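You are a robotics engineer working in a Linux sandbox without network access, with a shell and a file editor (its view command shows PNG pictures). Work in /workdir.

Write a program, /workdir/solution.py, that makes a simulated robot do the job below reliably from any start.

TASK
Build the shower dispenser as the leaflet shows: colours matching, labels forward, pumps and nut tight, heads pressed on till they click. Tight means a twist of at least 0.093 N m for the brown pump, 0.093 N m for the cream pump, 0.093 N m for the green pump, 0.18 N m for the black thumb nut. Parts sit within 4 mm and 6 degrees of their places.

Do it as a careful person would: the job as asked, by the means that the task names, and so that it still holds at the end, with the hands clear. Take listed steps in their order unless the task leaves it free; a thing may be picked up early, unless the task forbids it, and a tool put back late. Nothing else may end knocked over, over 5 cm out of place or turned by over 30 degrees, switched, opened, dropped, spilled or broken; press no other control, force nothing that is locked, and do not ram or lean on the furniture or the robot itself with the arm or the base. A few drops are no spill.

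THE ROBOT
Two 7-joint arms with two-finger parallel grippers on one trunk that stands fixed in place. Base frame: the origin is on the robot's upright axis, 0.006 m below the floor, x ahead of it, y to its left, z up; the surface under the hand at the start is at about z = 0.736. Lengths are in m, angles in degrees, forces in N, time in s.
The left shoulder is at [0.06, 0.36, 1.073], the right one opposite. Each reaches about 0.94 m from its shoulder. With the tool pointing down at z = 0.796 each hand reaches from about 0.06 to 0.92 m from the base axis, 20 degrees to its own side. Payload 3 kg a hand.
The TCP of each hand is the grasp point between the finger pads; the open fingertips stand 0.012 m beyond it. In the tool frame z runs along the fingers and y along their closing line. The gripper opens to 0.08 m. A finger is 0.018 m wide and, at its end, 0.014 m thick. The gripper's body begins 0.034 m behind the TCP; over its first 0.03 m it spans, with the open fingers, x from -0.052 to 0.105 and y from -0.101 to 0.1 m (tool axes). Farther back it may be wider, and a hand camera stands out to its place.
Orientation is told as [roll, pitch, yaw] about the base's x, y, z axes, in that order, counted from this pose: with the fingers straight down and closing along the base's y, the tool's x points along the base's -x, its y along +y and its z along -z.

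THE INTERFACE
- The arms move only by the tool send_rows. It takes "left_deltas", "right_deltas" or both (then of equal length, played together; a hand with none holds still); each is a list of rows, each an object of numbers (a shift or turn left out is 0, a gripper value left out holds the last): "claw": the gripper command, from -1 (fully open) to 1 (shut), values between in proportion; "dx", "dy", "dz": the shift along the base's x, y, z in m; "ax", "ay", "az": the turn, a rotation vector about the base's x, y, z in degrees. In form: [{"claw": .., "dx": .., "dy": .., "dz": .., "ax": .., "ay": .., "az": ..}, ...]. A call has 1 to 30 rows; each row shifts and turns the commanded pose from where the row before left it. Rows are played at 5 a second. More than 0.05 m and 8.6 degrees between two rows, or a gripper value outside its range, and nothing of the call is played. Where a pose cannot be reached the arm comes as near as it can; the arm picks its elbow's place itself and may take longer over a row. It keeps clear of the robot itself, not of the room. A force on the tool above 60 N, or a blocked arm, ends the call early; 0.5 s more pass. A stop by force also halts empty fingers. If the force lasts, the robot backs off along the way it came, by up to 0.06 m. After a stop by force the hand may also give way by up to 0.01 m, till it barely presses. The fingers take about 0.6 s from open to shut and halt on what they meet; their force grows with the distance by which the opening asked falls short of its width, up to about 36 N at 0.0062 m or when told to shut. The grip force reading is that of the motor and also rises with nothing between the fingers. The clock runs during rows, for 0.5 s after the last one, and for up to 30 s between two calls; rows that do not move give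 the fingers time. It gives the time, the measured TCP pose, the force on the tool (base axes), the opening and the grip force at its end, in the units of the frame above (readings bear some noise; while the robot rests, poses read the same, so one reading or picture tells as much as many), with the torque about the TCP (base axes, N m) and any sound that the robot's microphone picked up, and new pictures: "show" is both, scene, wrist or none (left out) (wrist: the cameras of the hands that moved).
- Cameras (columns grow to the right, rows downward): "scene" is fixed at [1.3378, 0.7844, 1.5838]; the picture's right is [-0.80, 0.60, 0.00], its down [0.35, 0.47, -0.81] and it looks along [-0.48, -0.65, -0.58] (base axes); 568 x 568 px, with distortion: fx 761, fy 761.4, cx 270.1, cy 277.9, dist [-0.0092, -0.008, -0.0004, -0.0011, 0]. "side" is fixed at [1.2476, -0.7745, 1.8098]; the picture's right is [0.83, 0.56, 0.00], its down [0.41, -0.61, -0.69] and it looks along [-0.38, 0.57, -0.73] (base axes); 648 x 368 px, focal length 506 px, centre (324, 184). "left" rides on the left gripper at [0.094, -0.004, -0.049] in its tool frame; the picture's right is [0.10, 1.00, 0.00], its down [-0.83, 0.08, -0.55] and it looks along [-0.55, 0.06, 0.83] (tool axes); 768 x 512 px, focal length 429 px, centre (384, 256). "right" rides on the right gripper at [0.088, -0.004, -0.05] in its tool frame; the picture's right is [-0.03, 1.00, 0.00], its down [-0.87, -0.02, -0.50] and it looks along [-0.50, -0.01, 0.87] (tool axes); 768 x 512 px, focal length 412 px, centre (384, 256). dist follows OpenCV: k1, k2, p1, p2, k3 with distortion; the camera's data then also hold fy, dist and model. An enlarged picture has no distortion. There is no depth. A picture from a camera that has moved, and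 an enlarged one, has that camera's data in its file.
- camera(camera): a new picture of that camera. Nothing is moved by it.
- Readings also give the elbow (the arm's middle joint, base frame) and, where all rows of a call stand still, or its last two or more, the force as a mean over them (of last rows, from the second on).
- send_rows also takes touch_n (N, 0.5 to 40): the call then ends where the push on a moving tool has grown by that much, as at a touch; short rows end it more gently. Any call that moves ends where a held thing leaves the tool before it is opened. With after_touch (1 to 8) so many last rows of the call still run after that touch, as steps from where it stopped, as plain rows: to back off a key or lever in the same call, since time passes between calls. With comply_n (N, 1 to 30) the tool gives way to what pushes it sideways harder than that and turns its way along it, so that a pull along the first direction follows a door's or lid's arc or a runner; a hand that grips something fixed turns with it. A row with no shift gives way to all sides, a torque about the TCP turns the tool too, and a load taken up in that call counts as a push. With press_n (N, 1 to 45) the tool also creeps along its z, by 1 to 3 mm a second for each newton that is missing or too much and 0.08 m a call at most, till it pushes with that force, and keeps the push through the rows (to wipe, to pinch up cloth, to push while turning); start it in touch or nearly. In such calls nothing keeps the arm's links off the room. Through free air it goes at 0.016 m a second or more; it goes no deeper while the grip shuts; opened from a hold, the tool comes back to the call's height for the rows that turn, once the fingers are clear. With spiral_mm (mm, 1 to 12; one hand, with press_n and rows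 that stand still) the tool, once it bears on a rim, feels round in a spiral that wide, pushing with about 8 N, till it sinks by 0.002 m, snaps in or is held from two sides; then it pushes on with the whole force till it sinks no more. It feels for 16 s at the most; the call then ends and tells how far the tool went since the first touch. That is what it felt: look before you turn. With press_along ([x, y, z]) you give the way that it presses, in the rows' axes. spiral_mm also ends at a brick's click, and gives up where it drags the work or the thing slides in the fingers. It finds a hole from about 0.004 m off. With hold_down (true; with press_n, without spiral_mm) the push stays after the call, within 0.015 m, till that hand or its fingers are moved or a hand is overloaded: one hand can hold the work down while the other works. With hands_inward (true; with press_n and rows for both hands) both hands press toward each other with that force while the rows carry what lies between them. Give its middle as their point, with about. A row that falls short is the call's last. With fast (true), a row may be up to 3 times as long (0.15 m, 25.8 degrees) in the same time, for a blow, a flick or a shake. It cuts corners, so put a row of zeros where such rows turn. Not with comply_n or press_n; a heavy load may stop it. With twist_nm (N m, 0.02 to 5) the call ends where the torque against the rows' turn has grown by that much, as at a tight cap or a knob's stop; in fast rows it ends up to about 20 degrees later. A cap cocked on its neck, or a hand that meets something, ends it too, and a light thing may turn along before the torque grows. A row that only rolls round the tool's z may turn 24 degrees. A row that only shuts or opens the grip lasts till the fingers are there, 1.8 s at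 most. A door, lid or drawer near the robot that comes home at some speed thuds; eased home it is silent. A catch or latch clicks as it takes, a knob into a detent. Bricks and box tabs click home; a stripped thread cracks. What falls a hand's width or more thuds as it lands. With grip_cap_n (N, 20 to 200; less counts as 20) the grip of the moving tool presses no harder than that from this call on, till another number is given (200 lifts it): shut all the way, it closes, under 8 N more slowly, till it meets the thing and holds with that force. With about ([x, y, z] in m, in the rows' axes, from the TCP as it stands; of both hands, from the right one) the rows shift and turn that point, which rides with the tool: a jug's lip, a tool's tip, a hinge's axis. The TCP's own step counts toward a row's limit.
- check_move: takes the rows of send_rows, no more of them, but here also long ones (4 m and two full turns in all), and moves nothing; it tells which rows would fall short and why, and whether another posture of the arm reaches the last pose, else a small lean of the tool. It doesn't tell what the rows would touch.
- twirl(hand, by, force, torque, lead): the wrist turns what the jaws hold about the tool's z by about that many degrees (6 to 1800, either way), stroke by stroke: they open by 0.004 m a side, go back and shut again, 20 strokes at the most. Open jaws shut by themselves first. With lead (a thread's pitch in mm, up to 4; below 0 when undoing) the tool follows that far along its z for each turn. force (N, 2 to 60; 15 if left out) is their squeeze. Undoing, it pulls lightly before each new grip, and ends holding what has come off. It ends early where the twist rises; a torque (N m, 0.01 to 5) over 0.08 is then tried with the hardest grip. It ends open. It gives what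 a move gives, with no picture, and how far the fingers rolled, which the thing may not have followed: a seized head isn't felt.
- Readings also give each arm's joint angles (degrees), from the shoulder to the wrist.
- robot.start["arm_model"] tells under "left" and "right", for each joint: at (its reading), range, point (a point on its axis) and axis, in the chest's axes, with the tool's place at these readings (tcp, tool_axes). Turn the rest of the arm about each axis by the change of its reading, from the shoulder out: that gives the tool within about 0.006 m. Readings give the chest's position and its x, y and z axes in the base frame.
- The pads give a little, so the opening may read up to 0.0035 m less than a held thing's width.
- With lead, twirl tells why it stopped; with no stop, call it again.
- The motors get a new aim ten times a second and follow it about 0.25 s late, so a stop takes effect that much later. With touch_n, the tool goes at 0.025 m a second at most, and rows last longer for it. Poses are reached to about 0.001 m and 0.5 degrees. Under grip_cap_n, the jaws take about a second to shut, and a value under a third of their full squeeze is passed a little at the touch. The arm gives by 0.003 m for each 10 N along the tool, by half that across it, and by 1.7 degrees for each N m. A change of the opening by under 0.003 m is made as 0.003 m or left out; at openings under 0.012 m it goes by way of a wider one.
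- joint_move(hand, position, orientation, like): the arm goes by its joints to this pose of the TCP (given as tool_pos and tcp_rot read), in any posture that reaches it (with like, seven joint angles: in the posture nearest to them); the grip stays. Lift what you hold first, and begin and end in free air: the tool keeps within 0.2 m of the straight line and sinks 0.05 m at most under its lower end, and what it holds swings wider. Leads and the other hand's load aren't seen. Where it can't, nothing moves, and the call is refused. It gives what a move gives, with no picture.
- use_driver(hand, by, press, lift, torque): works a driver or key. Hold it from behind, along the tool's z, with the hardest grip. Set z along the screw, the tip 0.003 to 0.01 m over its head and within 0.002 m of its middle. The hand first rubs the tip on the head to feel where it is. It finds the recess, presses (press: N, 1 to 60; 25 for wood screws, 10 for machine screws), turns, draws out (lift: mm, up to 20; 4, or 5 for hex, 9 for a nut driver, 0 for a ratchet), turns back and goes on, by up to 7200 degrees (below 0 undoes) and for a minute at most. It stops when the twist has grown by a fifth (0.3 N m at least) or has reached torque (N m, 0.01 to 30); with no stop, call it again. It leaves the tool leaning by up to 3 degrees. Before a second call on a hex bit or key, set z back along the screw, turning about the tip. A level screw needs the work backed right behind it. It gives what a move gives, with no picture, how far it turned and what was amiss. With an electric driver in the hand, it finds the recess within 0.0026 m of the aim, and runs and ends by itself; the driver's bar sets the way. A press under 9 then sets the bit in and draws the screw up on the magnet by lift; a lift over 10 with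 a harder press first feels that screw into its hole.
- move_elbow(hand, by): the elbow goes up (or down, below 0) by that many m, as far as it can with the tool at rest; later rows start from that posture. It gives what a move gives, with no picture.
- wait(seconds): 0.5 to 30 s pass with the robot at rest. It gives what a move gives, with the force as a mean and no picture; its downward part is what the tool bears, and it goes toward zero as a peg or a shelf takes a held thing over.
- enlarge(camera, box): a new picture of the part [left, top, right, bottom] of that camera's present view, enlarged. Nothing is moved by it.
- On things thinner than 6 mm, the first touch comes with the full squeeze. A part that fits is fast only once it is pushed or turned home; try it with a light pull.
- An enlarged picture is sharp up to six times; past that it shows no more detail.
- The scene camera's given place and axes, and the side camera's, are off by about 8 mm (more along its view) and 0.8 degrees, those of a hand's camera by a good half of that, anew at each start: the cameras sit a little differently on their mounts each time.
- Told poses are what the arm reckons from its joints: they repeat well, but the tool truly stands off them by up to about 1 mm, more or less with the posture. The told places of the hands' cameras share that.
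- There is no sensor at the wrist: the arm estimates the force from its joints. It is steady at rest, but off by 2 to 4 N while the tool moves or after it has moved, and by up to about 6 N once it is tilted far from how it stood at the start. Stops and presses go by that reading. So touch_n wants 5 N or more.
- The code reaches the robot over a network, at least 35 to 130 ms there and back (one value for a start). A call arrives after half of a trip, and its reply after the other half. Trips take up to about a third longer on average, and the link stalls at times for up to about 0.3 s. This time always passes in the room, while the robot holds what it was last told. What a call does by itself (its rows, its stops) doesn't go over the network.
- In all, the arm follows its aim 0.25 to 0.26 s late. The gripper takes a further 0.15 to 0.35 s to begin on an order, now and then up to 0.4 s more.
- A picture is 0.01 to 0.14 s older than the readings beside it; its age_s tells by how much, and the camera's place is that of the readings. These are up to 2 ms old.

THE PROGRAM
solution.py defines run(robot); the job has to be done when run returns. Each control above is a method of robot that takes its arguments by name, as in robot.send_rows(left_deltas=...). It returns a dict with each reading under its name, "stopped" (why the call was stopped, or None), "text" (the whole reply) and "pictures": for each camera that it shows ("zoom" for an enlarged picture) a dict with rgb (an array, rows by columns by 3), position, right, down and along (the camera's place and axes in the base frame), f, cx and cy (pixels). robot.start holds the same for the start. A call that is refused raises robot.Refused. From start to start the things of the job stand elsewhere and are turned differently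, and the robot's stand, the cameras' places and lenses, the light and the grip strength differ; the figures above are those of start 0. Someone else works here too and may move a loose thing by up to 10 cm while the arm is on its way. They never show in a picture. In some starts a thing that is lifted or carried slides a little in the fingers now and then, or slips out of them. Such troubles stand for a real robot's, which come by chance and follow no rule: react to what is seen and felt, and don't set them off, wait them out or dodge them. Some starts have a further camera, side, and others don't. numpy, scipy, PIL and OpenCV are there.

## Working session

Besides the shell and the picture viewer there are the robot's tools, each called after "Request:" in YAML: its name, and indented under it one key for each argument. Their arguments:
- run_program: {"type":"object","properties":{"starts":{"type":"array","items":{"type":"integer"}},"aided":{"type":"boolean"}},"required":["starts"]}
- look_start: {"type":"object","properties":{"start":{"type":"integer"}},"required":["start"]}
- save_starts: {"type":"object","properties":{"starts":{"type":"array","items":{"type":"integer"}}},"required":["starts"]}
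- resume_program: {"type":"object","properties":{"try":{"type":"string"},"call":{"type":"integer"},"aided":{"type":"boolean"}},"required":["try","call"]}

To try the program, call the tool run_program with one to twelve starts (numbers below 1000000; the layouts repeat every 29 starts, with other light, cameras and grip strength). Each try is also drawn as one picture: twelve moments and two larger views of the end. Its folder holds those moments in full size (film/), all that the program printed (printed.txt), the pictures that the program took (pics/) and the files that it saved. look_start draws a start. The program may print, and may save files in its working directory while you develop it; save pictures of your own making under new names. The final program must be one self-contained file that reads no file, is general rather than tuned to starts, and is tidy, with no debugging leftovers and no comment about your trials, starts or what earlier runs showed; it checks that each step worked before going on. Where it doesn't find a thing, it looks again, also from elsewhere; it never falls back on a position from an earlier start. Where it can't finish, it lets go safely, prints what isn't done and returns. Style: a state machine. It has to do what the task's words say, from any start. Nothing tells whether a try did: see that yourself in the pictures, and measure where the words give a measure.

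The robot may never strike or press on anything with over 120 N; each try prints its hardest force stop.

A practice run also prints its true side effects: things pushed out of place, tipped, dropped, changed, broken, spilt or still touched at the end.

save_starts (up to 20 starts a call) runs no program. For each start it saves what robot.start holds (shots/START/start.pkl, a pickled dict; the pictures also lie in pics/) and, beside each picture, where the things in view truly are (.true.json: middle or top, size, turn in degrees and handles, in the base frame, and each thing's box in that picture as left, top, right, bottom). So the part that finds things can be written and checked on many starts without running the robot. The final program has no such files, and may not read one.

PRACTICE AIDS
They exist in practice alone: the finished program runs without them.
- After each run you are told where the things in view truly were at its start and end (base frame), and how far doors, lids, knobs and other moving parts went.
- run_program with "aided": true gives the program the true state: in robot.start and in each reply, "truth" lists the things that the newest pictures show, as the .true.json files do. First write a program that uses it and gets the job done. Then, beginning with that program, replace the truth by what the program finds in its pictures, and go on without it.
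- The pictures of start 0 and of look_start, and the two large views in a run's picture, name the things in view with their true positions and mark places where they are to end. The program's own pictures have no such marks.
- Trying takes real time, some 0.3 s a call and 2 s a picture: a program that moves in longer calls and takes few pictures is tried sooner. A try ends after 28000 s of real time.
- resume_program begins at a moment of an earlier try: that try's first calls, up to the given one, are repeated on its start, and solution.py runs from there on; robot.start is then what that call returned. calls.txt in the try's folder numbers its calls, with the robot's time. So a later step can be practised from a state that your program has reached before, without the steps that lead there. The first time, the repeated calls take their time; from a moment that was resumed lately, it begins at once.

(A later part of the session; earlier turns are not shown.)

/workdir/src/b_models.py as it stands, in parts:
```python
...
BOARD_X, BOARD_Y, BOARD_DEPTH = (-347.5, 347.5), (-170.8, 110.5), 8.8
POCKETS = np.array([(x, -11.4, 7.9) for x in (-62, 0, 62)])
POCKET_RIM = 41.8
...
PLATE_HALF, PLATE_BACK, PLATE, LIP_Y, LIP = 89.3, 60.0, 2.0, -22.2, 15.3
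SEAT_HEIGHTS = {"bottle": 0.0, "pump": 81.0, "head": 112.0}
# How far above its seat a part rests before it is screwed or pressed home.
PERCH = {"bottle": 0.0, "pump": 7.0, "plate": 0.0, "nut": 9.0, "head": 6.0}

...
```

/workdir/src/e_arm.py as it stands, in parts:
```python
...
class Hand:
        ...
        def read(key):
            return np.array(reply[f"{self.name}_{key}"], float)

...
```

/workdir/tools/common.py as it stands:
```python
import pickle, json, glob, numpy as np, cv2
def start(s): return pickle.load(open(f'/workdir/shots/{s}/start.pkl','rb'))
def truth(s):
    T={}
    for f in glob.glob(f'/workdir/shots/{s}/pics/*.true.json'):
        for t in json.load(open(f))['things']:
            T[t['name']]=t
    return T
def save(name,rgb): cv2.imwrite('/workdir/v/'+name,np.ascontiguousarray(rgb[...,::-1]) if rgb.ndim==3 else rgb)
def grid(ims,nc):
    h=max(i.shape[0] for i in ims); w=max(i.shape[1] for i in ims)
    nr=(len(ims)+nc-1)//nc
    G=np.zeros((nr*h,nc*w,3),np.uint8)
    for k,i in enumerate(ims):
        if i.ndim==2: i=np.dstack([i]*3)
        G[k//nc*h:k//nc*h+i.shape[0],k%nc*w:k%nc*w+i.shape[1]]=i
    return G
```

View /workdir/v/top1.png

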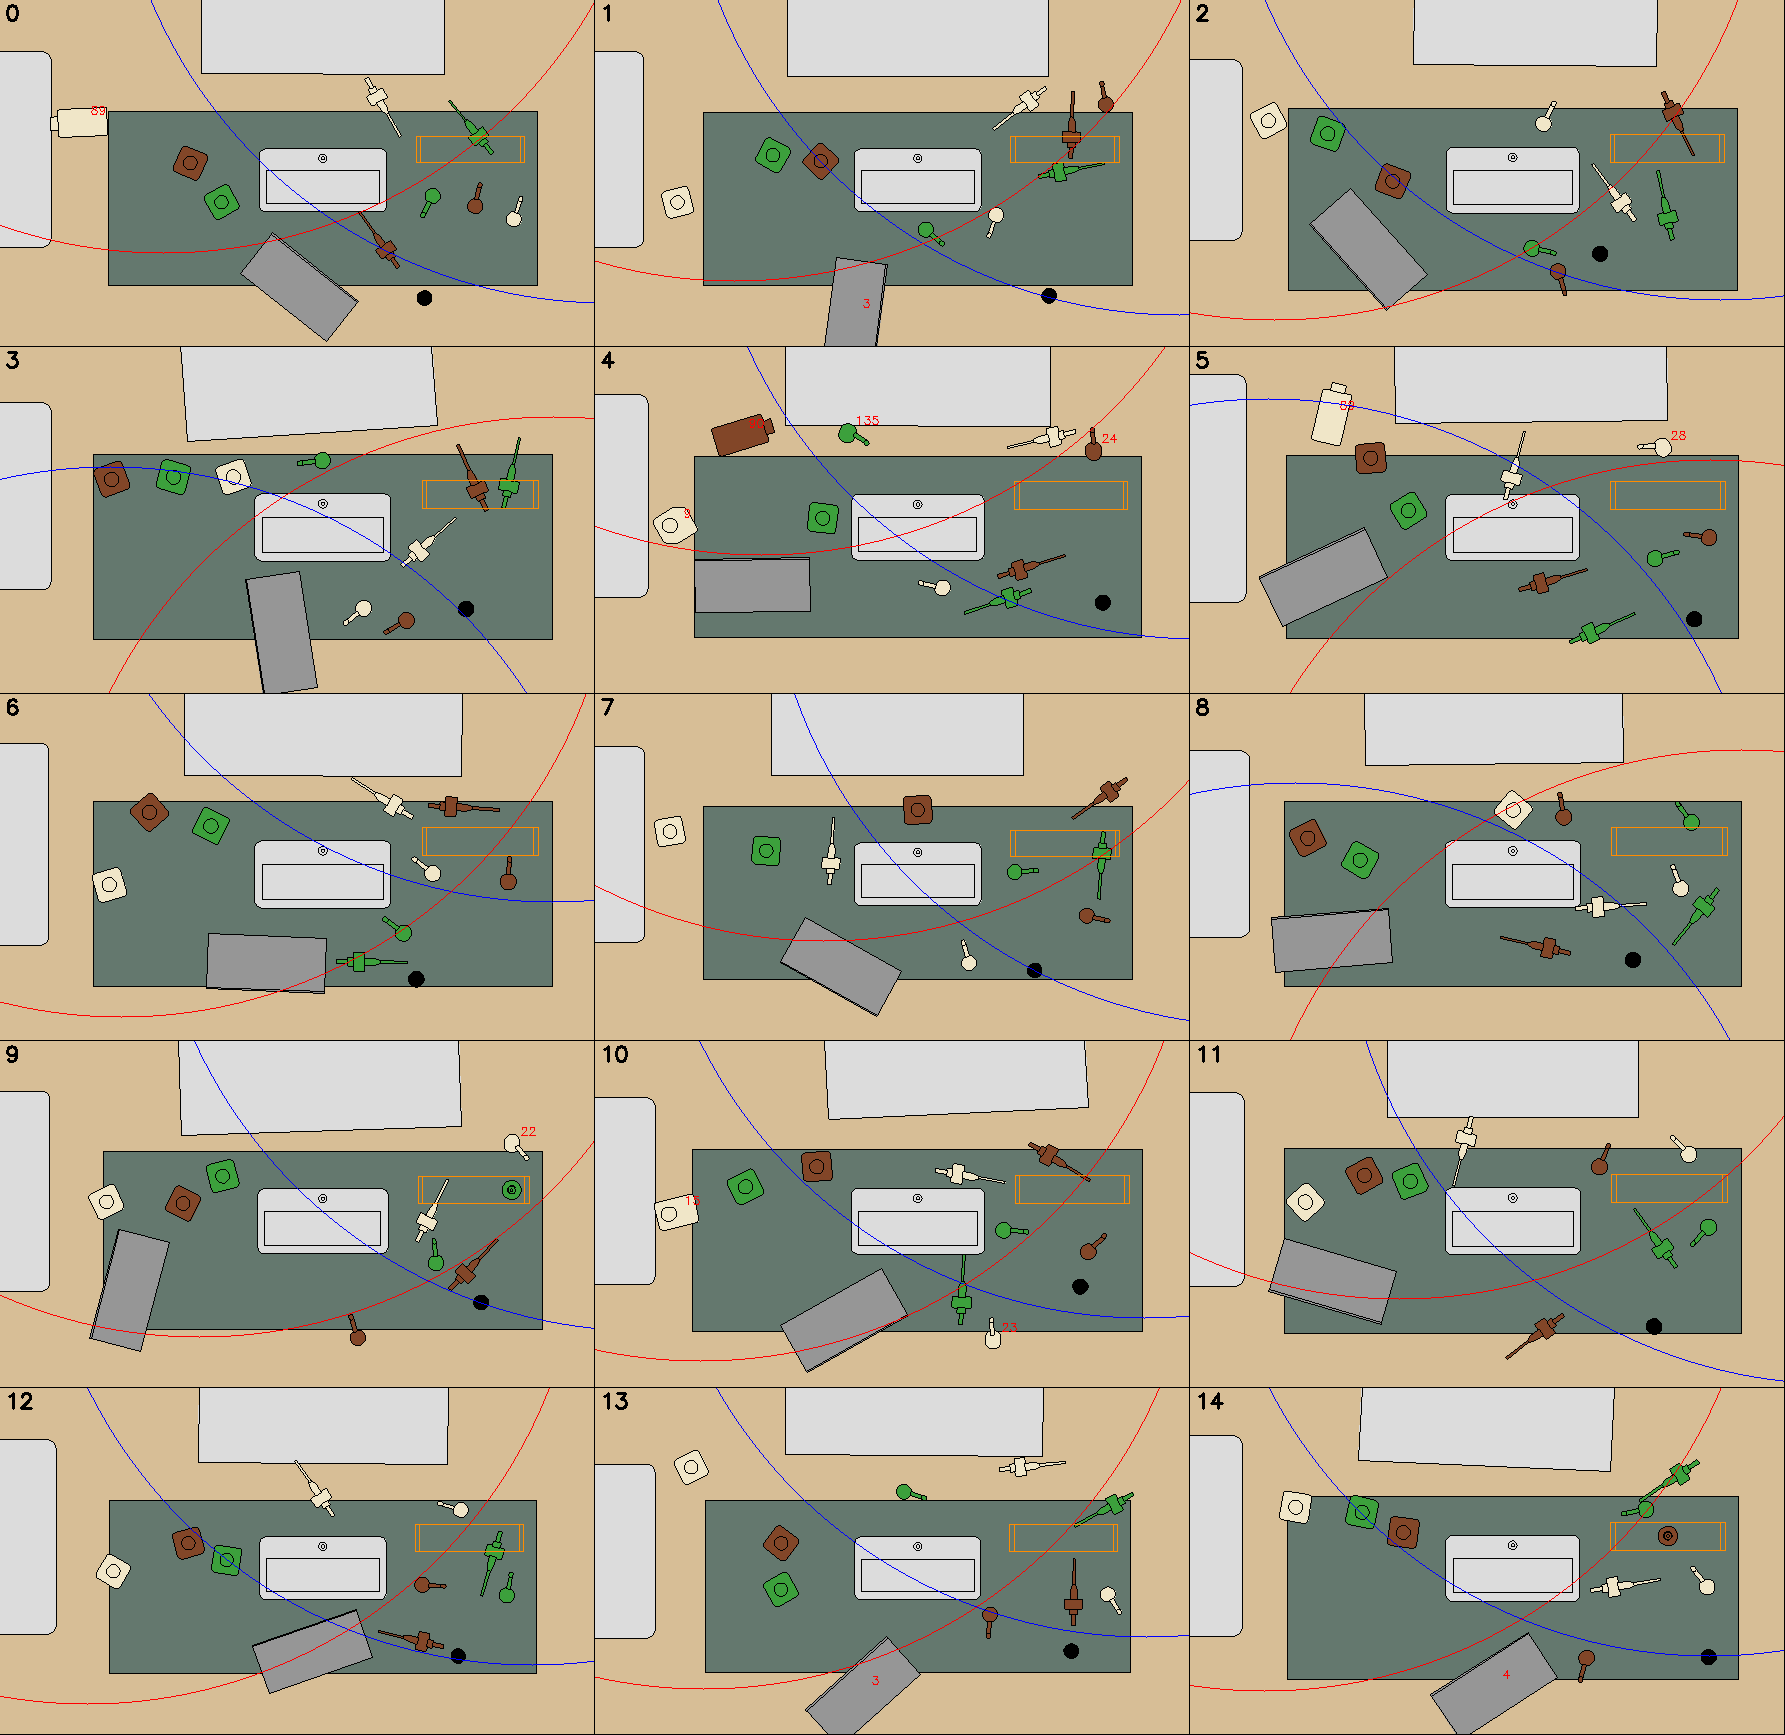

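View /workdir/v/top2.png

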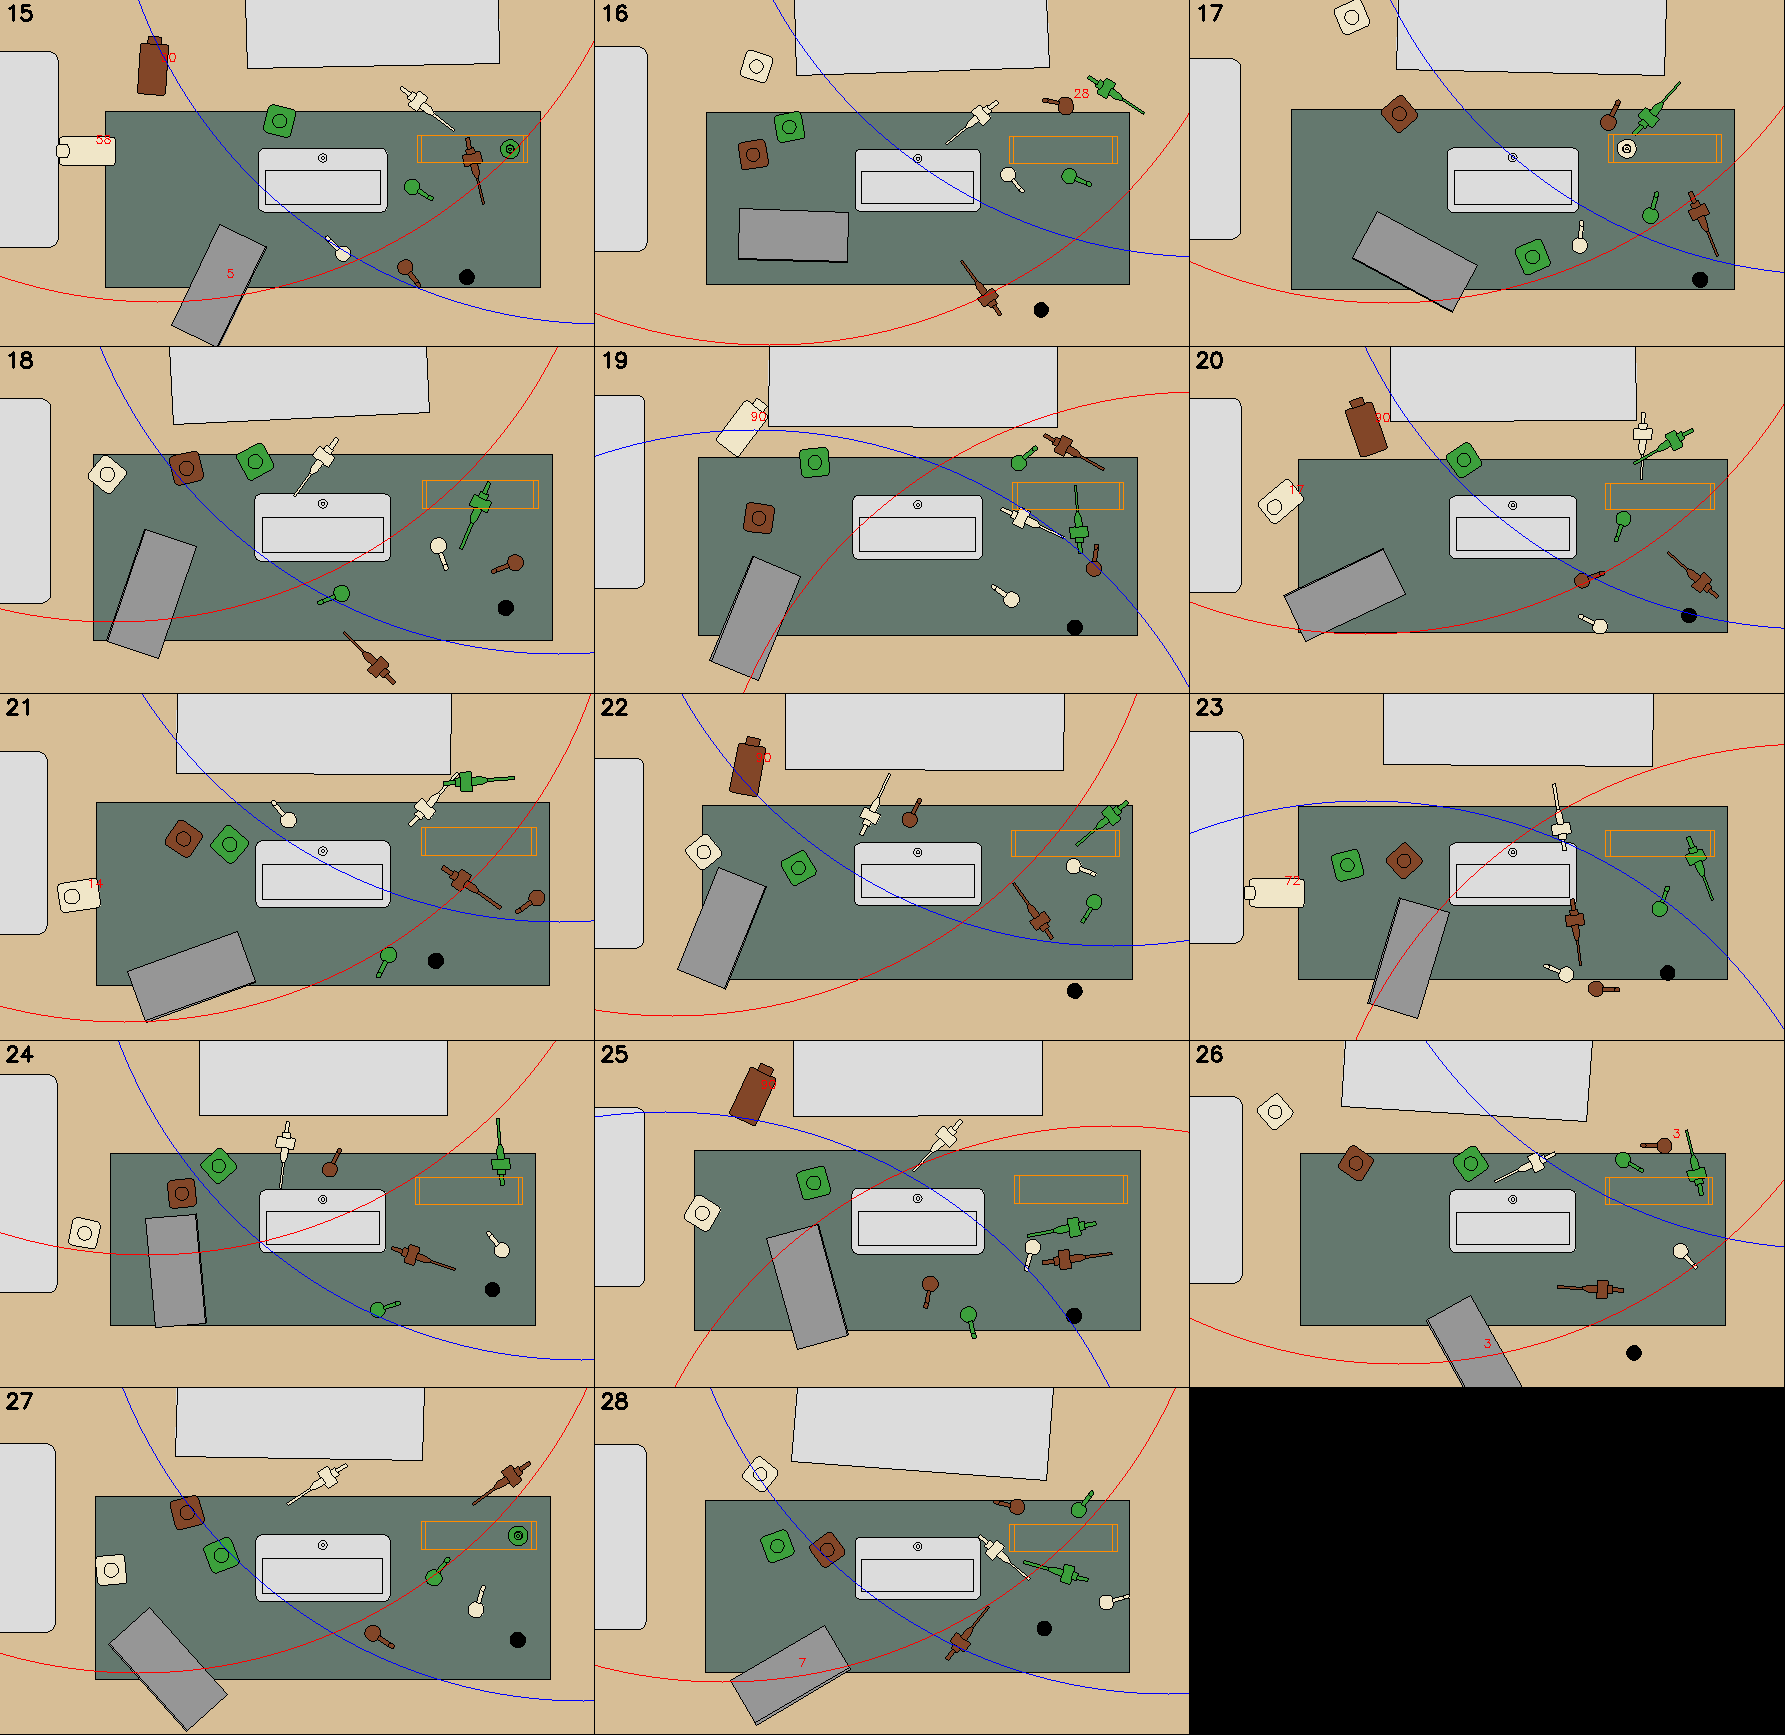

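```bash
cd /workdir && cp -r src src_old && python - <<'E'
import re
p='src/b_models.py'; s=open(p).read()
s=s.replace('(x, -11.4, 7.9)','(x, -11.4, 7.0)')
s=s.replace('''SEAT_HEIGHTS = {"bottle": 0.0, "pump": 81.0, "head": 112.0}''','''SEAT_HEIGHTS = {"bottle": 0.0, "pump": 80.8, "head": 111.7}''')
s=s.replace('''PERCH = {"bottle": 0.0, "pump": 7.0, "plate": 0.0, "nut": 9.0, "head": 6.0}''','''PERCH = {"bottle": 0.0, "pump": 7.6, "plate": 0.0, "nut": 7.0, "head": 2.0}''')
open(p,'w').write(s)
E
cd tools && python - <<'E'
from common import *
for a,b in ((0,29),(3,32),(9,38)):
    A,B=truth(a),truth(b)
    print(a,b,[(k[:12],np.round((np.array(A[k]['centre'])-B[k]['centre'])*1000).astype(int).tolist()) for k in A if k in B][:7])
print(truth(0)['cream pump head'],truth(0)['dispenser holder'])
E
grep -n -i "head" /workdir/runs/022_start28/log.txt | tail -12 | cut -c1-220; tail -12 /workdir/runs/022_start28/log.txt | cut -c1-260
```

```text
0 29 [('brown dispen', [0, 1, 0]), ('cream dispen', [-9, -2, -8]), ('green dispen', [0, 0, 0]), ('lock plate', [0, 0, 0]), ('brown pump', [-3, 4, 2]), ('cream pump', [0, 0, 0]), ('green pump', [-3, 3, 2])]
3 32 [('brown dispen', [0, 0, 0]), ('cream dispen', [0, 0, 0]), ('green dispen', [0, 0, 0]), ('lock plate', [0, 0, 0]), ('brown pump', [0, 0, 0]), ('cream pump', [0, 0, 0]), ('green pump', [0, 0, 0])]
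9 38 [('brown dispen', [0, 0, 0]), ('cream dispen', [0, 0, 0]), ('green dispen', [0, 0, 0]), ('lock plate', [0, 0, 0]), ('brown pump', [0, 0, 0]), ('cream pump', [0, 0, 0]), ('green pump', [0, 0, 0])]
{'name': 'cream pump head', 'centre': [0.724, 0.287, 0.754], 'size': [0.024, 0.051, 0.019], 'yaw': -102.0, 'tilt': 0, 'foot_top_z': [0.745, 0.764], 'box': [394, 247, 422, 291]} {'name': 'dispenser holder', 'centre': [0.709, -0.029, 0.805], 'size': [0.206, 0.103, 0.12], 'yaw': 96.0, 'tilt': 0, 'foot_top_z': [0.745, 0.865], 'box': [0, 169, 199, 282]}
3:inhand g 1.017 0.61 [-0.4 -0.2 -0.5 -0.3 -0.   0.1] cream head err [0.1 0.5 0.7] yaw 1.1 tilt 0.9 2 true origin [-63.5 -13.2 120.8]
6:inhand g 1.016 0.62 [ 0.1  0.3 -0.  -0.2 -0.2  0.2] cream head err [-0.4  0.1  0.6] yaw 0.9 tilt 1.2 2 true origin [-63.5 -14.2 120.8]
9:inhand g 1.016 0.63 [ 0.3  0.4  0.2 -0.2  0.1 -0.3] cream head err [0.4 0.5 0.6] yaw 1.2 tilt 1.6 2 true origin [-64.5 -14.2 120.8]
12:inhand g 1.015 0.67 [-0.1  0.1 -0.2 -0.3 -0.1 -0.3] cream head err [0.7 0.3 0.9] yaw 1.6 tilt 2.1 2 true origin [-64.5 -14.2 120.8]
15:inhand g 1.016 0.64 [-0.1  0.  -0.1 -0.3 -0.1 -0. ] cream head err [ 0.1 -0.2  0.8] yaw 1.6 tilt 2.5 2 true origin [-64.6 -15.2 120.8]
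18:inhand g 1.016 0.64 [-0.1 -0.1 -0.  -0.1 -0.6 -0. ] cream head err [-0.4 -0.3  0.6] yaw 1.6 tilt 2.9 2 true origin [-64.6 -16.2 120.8]
21:inhand g 1.024 0.62 [-0.1  0.2 -0.2 -0.1 -0.4 -0.6] cream head err [0.3 0.2 0.2] yaw 1.2 tilt 3.2 1 true origin [-65.6 -16.2 120.8]
24:inhand g 1.025 0.64 [-0.3 -0.1 -0.4 -0.2 -0.3 -0.1] cream head err [-0.5  0.   0.5] yaw 1.3 tilt 3.6 1 true origin [-65.6 -17.2 120.8]
27:after 0.58 cream head err [0.2 1.5 3. ] yaw 7.0 tilt 3.6 13 true origin [-64.6 -15.2 118.7]
   #452 l send_ [-0.3, 0.4, 1.6]  z 0.8760 F [0.0, -0.6, 0.1] Tz -0.11 w 21.6 g 34.1  | 
   #453 l send_ [0.0, 0.0, -6.0] {touch_n: 6} z 0.8746 F [0.2, -0.2, 0.2] Tz -0.07 w 21.6 g 34.0 STOP row 4: touch | 
PECK (0, -1) [ -0.2  -0.8 -15. ] [ -0.2  -0.5 -13.6] [ 0.2 -0.2  0.2]
   #454 l send_ [-0.3, 0.4, 1.4]  z 0.8752 F [1.0, -1.1, 0.6] Tz -0.07 w 21.6 g 33.8  | 
   #455 l send_ [0.0, 0.0, -6.0] {touch_n: 6} z 0.8744 F [1.0, -1.2, 0.9] Tz -0.06 w 21.6 g 34.2 STOP row 4: touch | 
PECK (0, -1.5) [  0.1  -1.3 -14.2] [  0.3  -1.2 -13.4] [ 1.  -1.2  0.9]
   #456 l send_ [1.0, -1.1, 1.6]  z 0.8759 F [0.8, 0.0, 0.4] Tz -0.06 w 21.6 g 34.1  | 
   #457 l send_ [0.0, 0.0, -6.0] {touch_n: 6} z 0.8745 F [0.6, -0.6, -0.2] Tz -0.01 w 21.6 g 33.7 STOP row 4: touch | 
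PECK (0, 0) [  0.    0.5 -14.9] [  0.3   0.7 -13.5] [ 0.6 -0.6 -0.2]
inhand g 1.027 0.64 [ 0.1 -0.3  0.2  0.1  1.3 -0. ] black nut err [ 0.7 -0.3  0.3] yaw -168.3 tilt 1.1 0 true origin [ -1.8  33.7 119.5]
   holder [0.666, -0.029, 0.8] 92.0
CHECKPOINT 458 nut on
```

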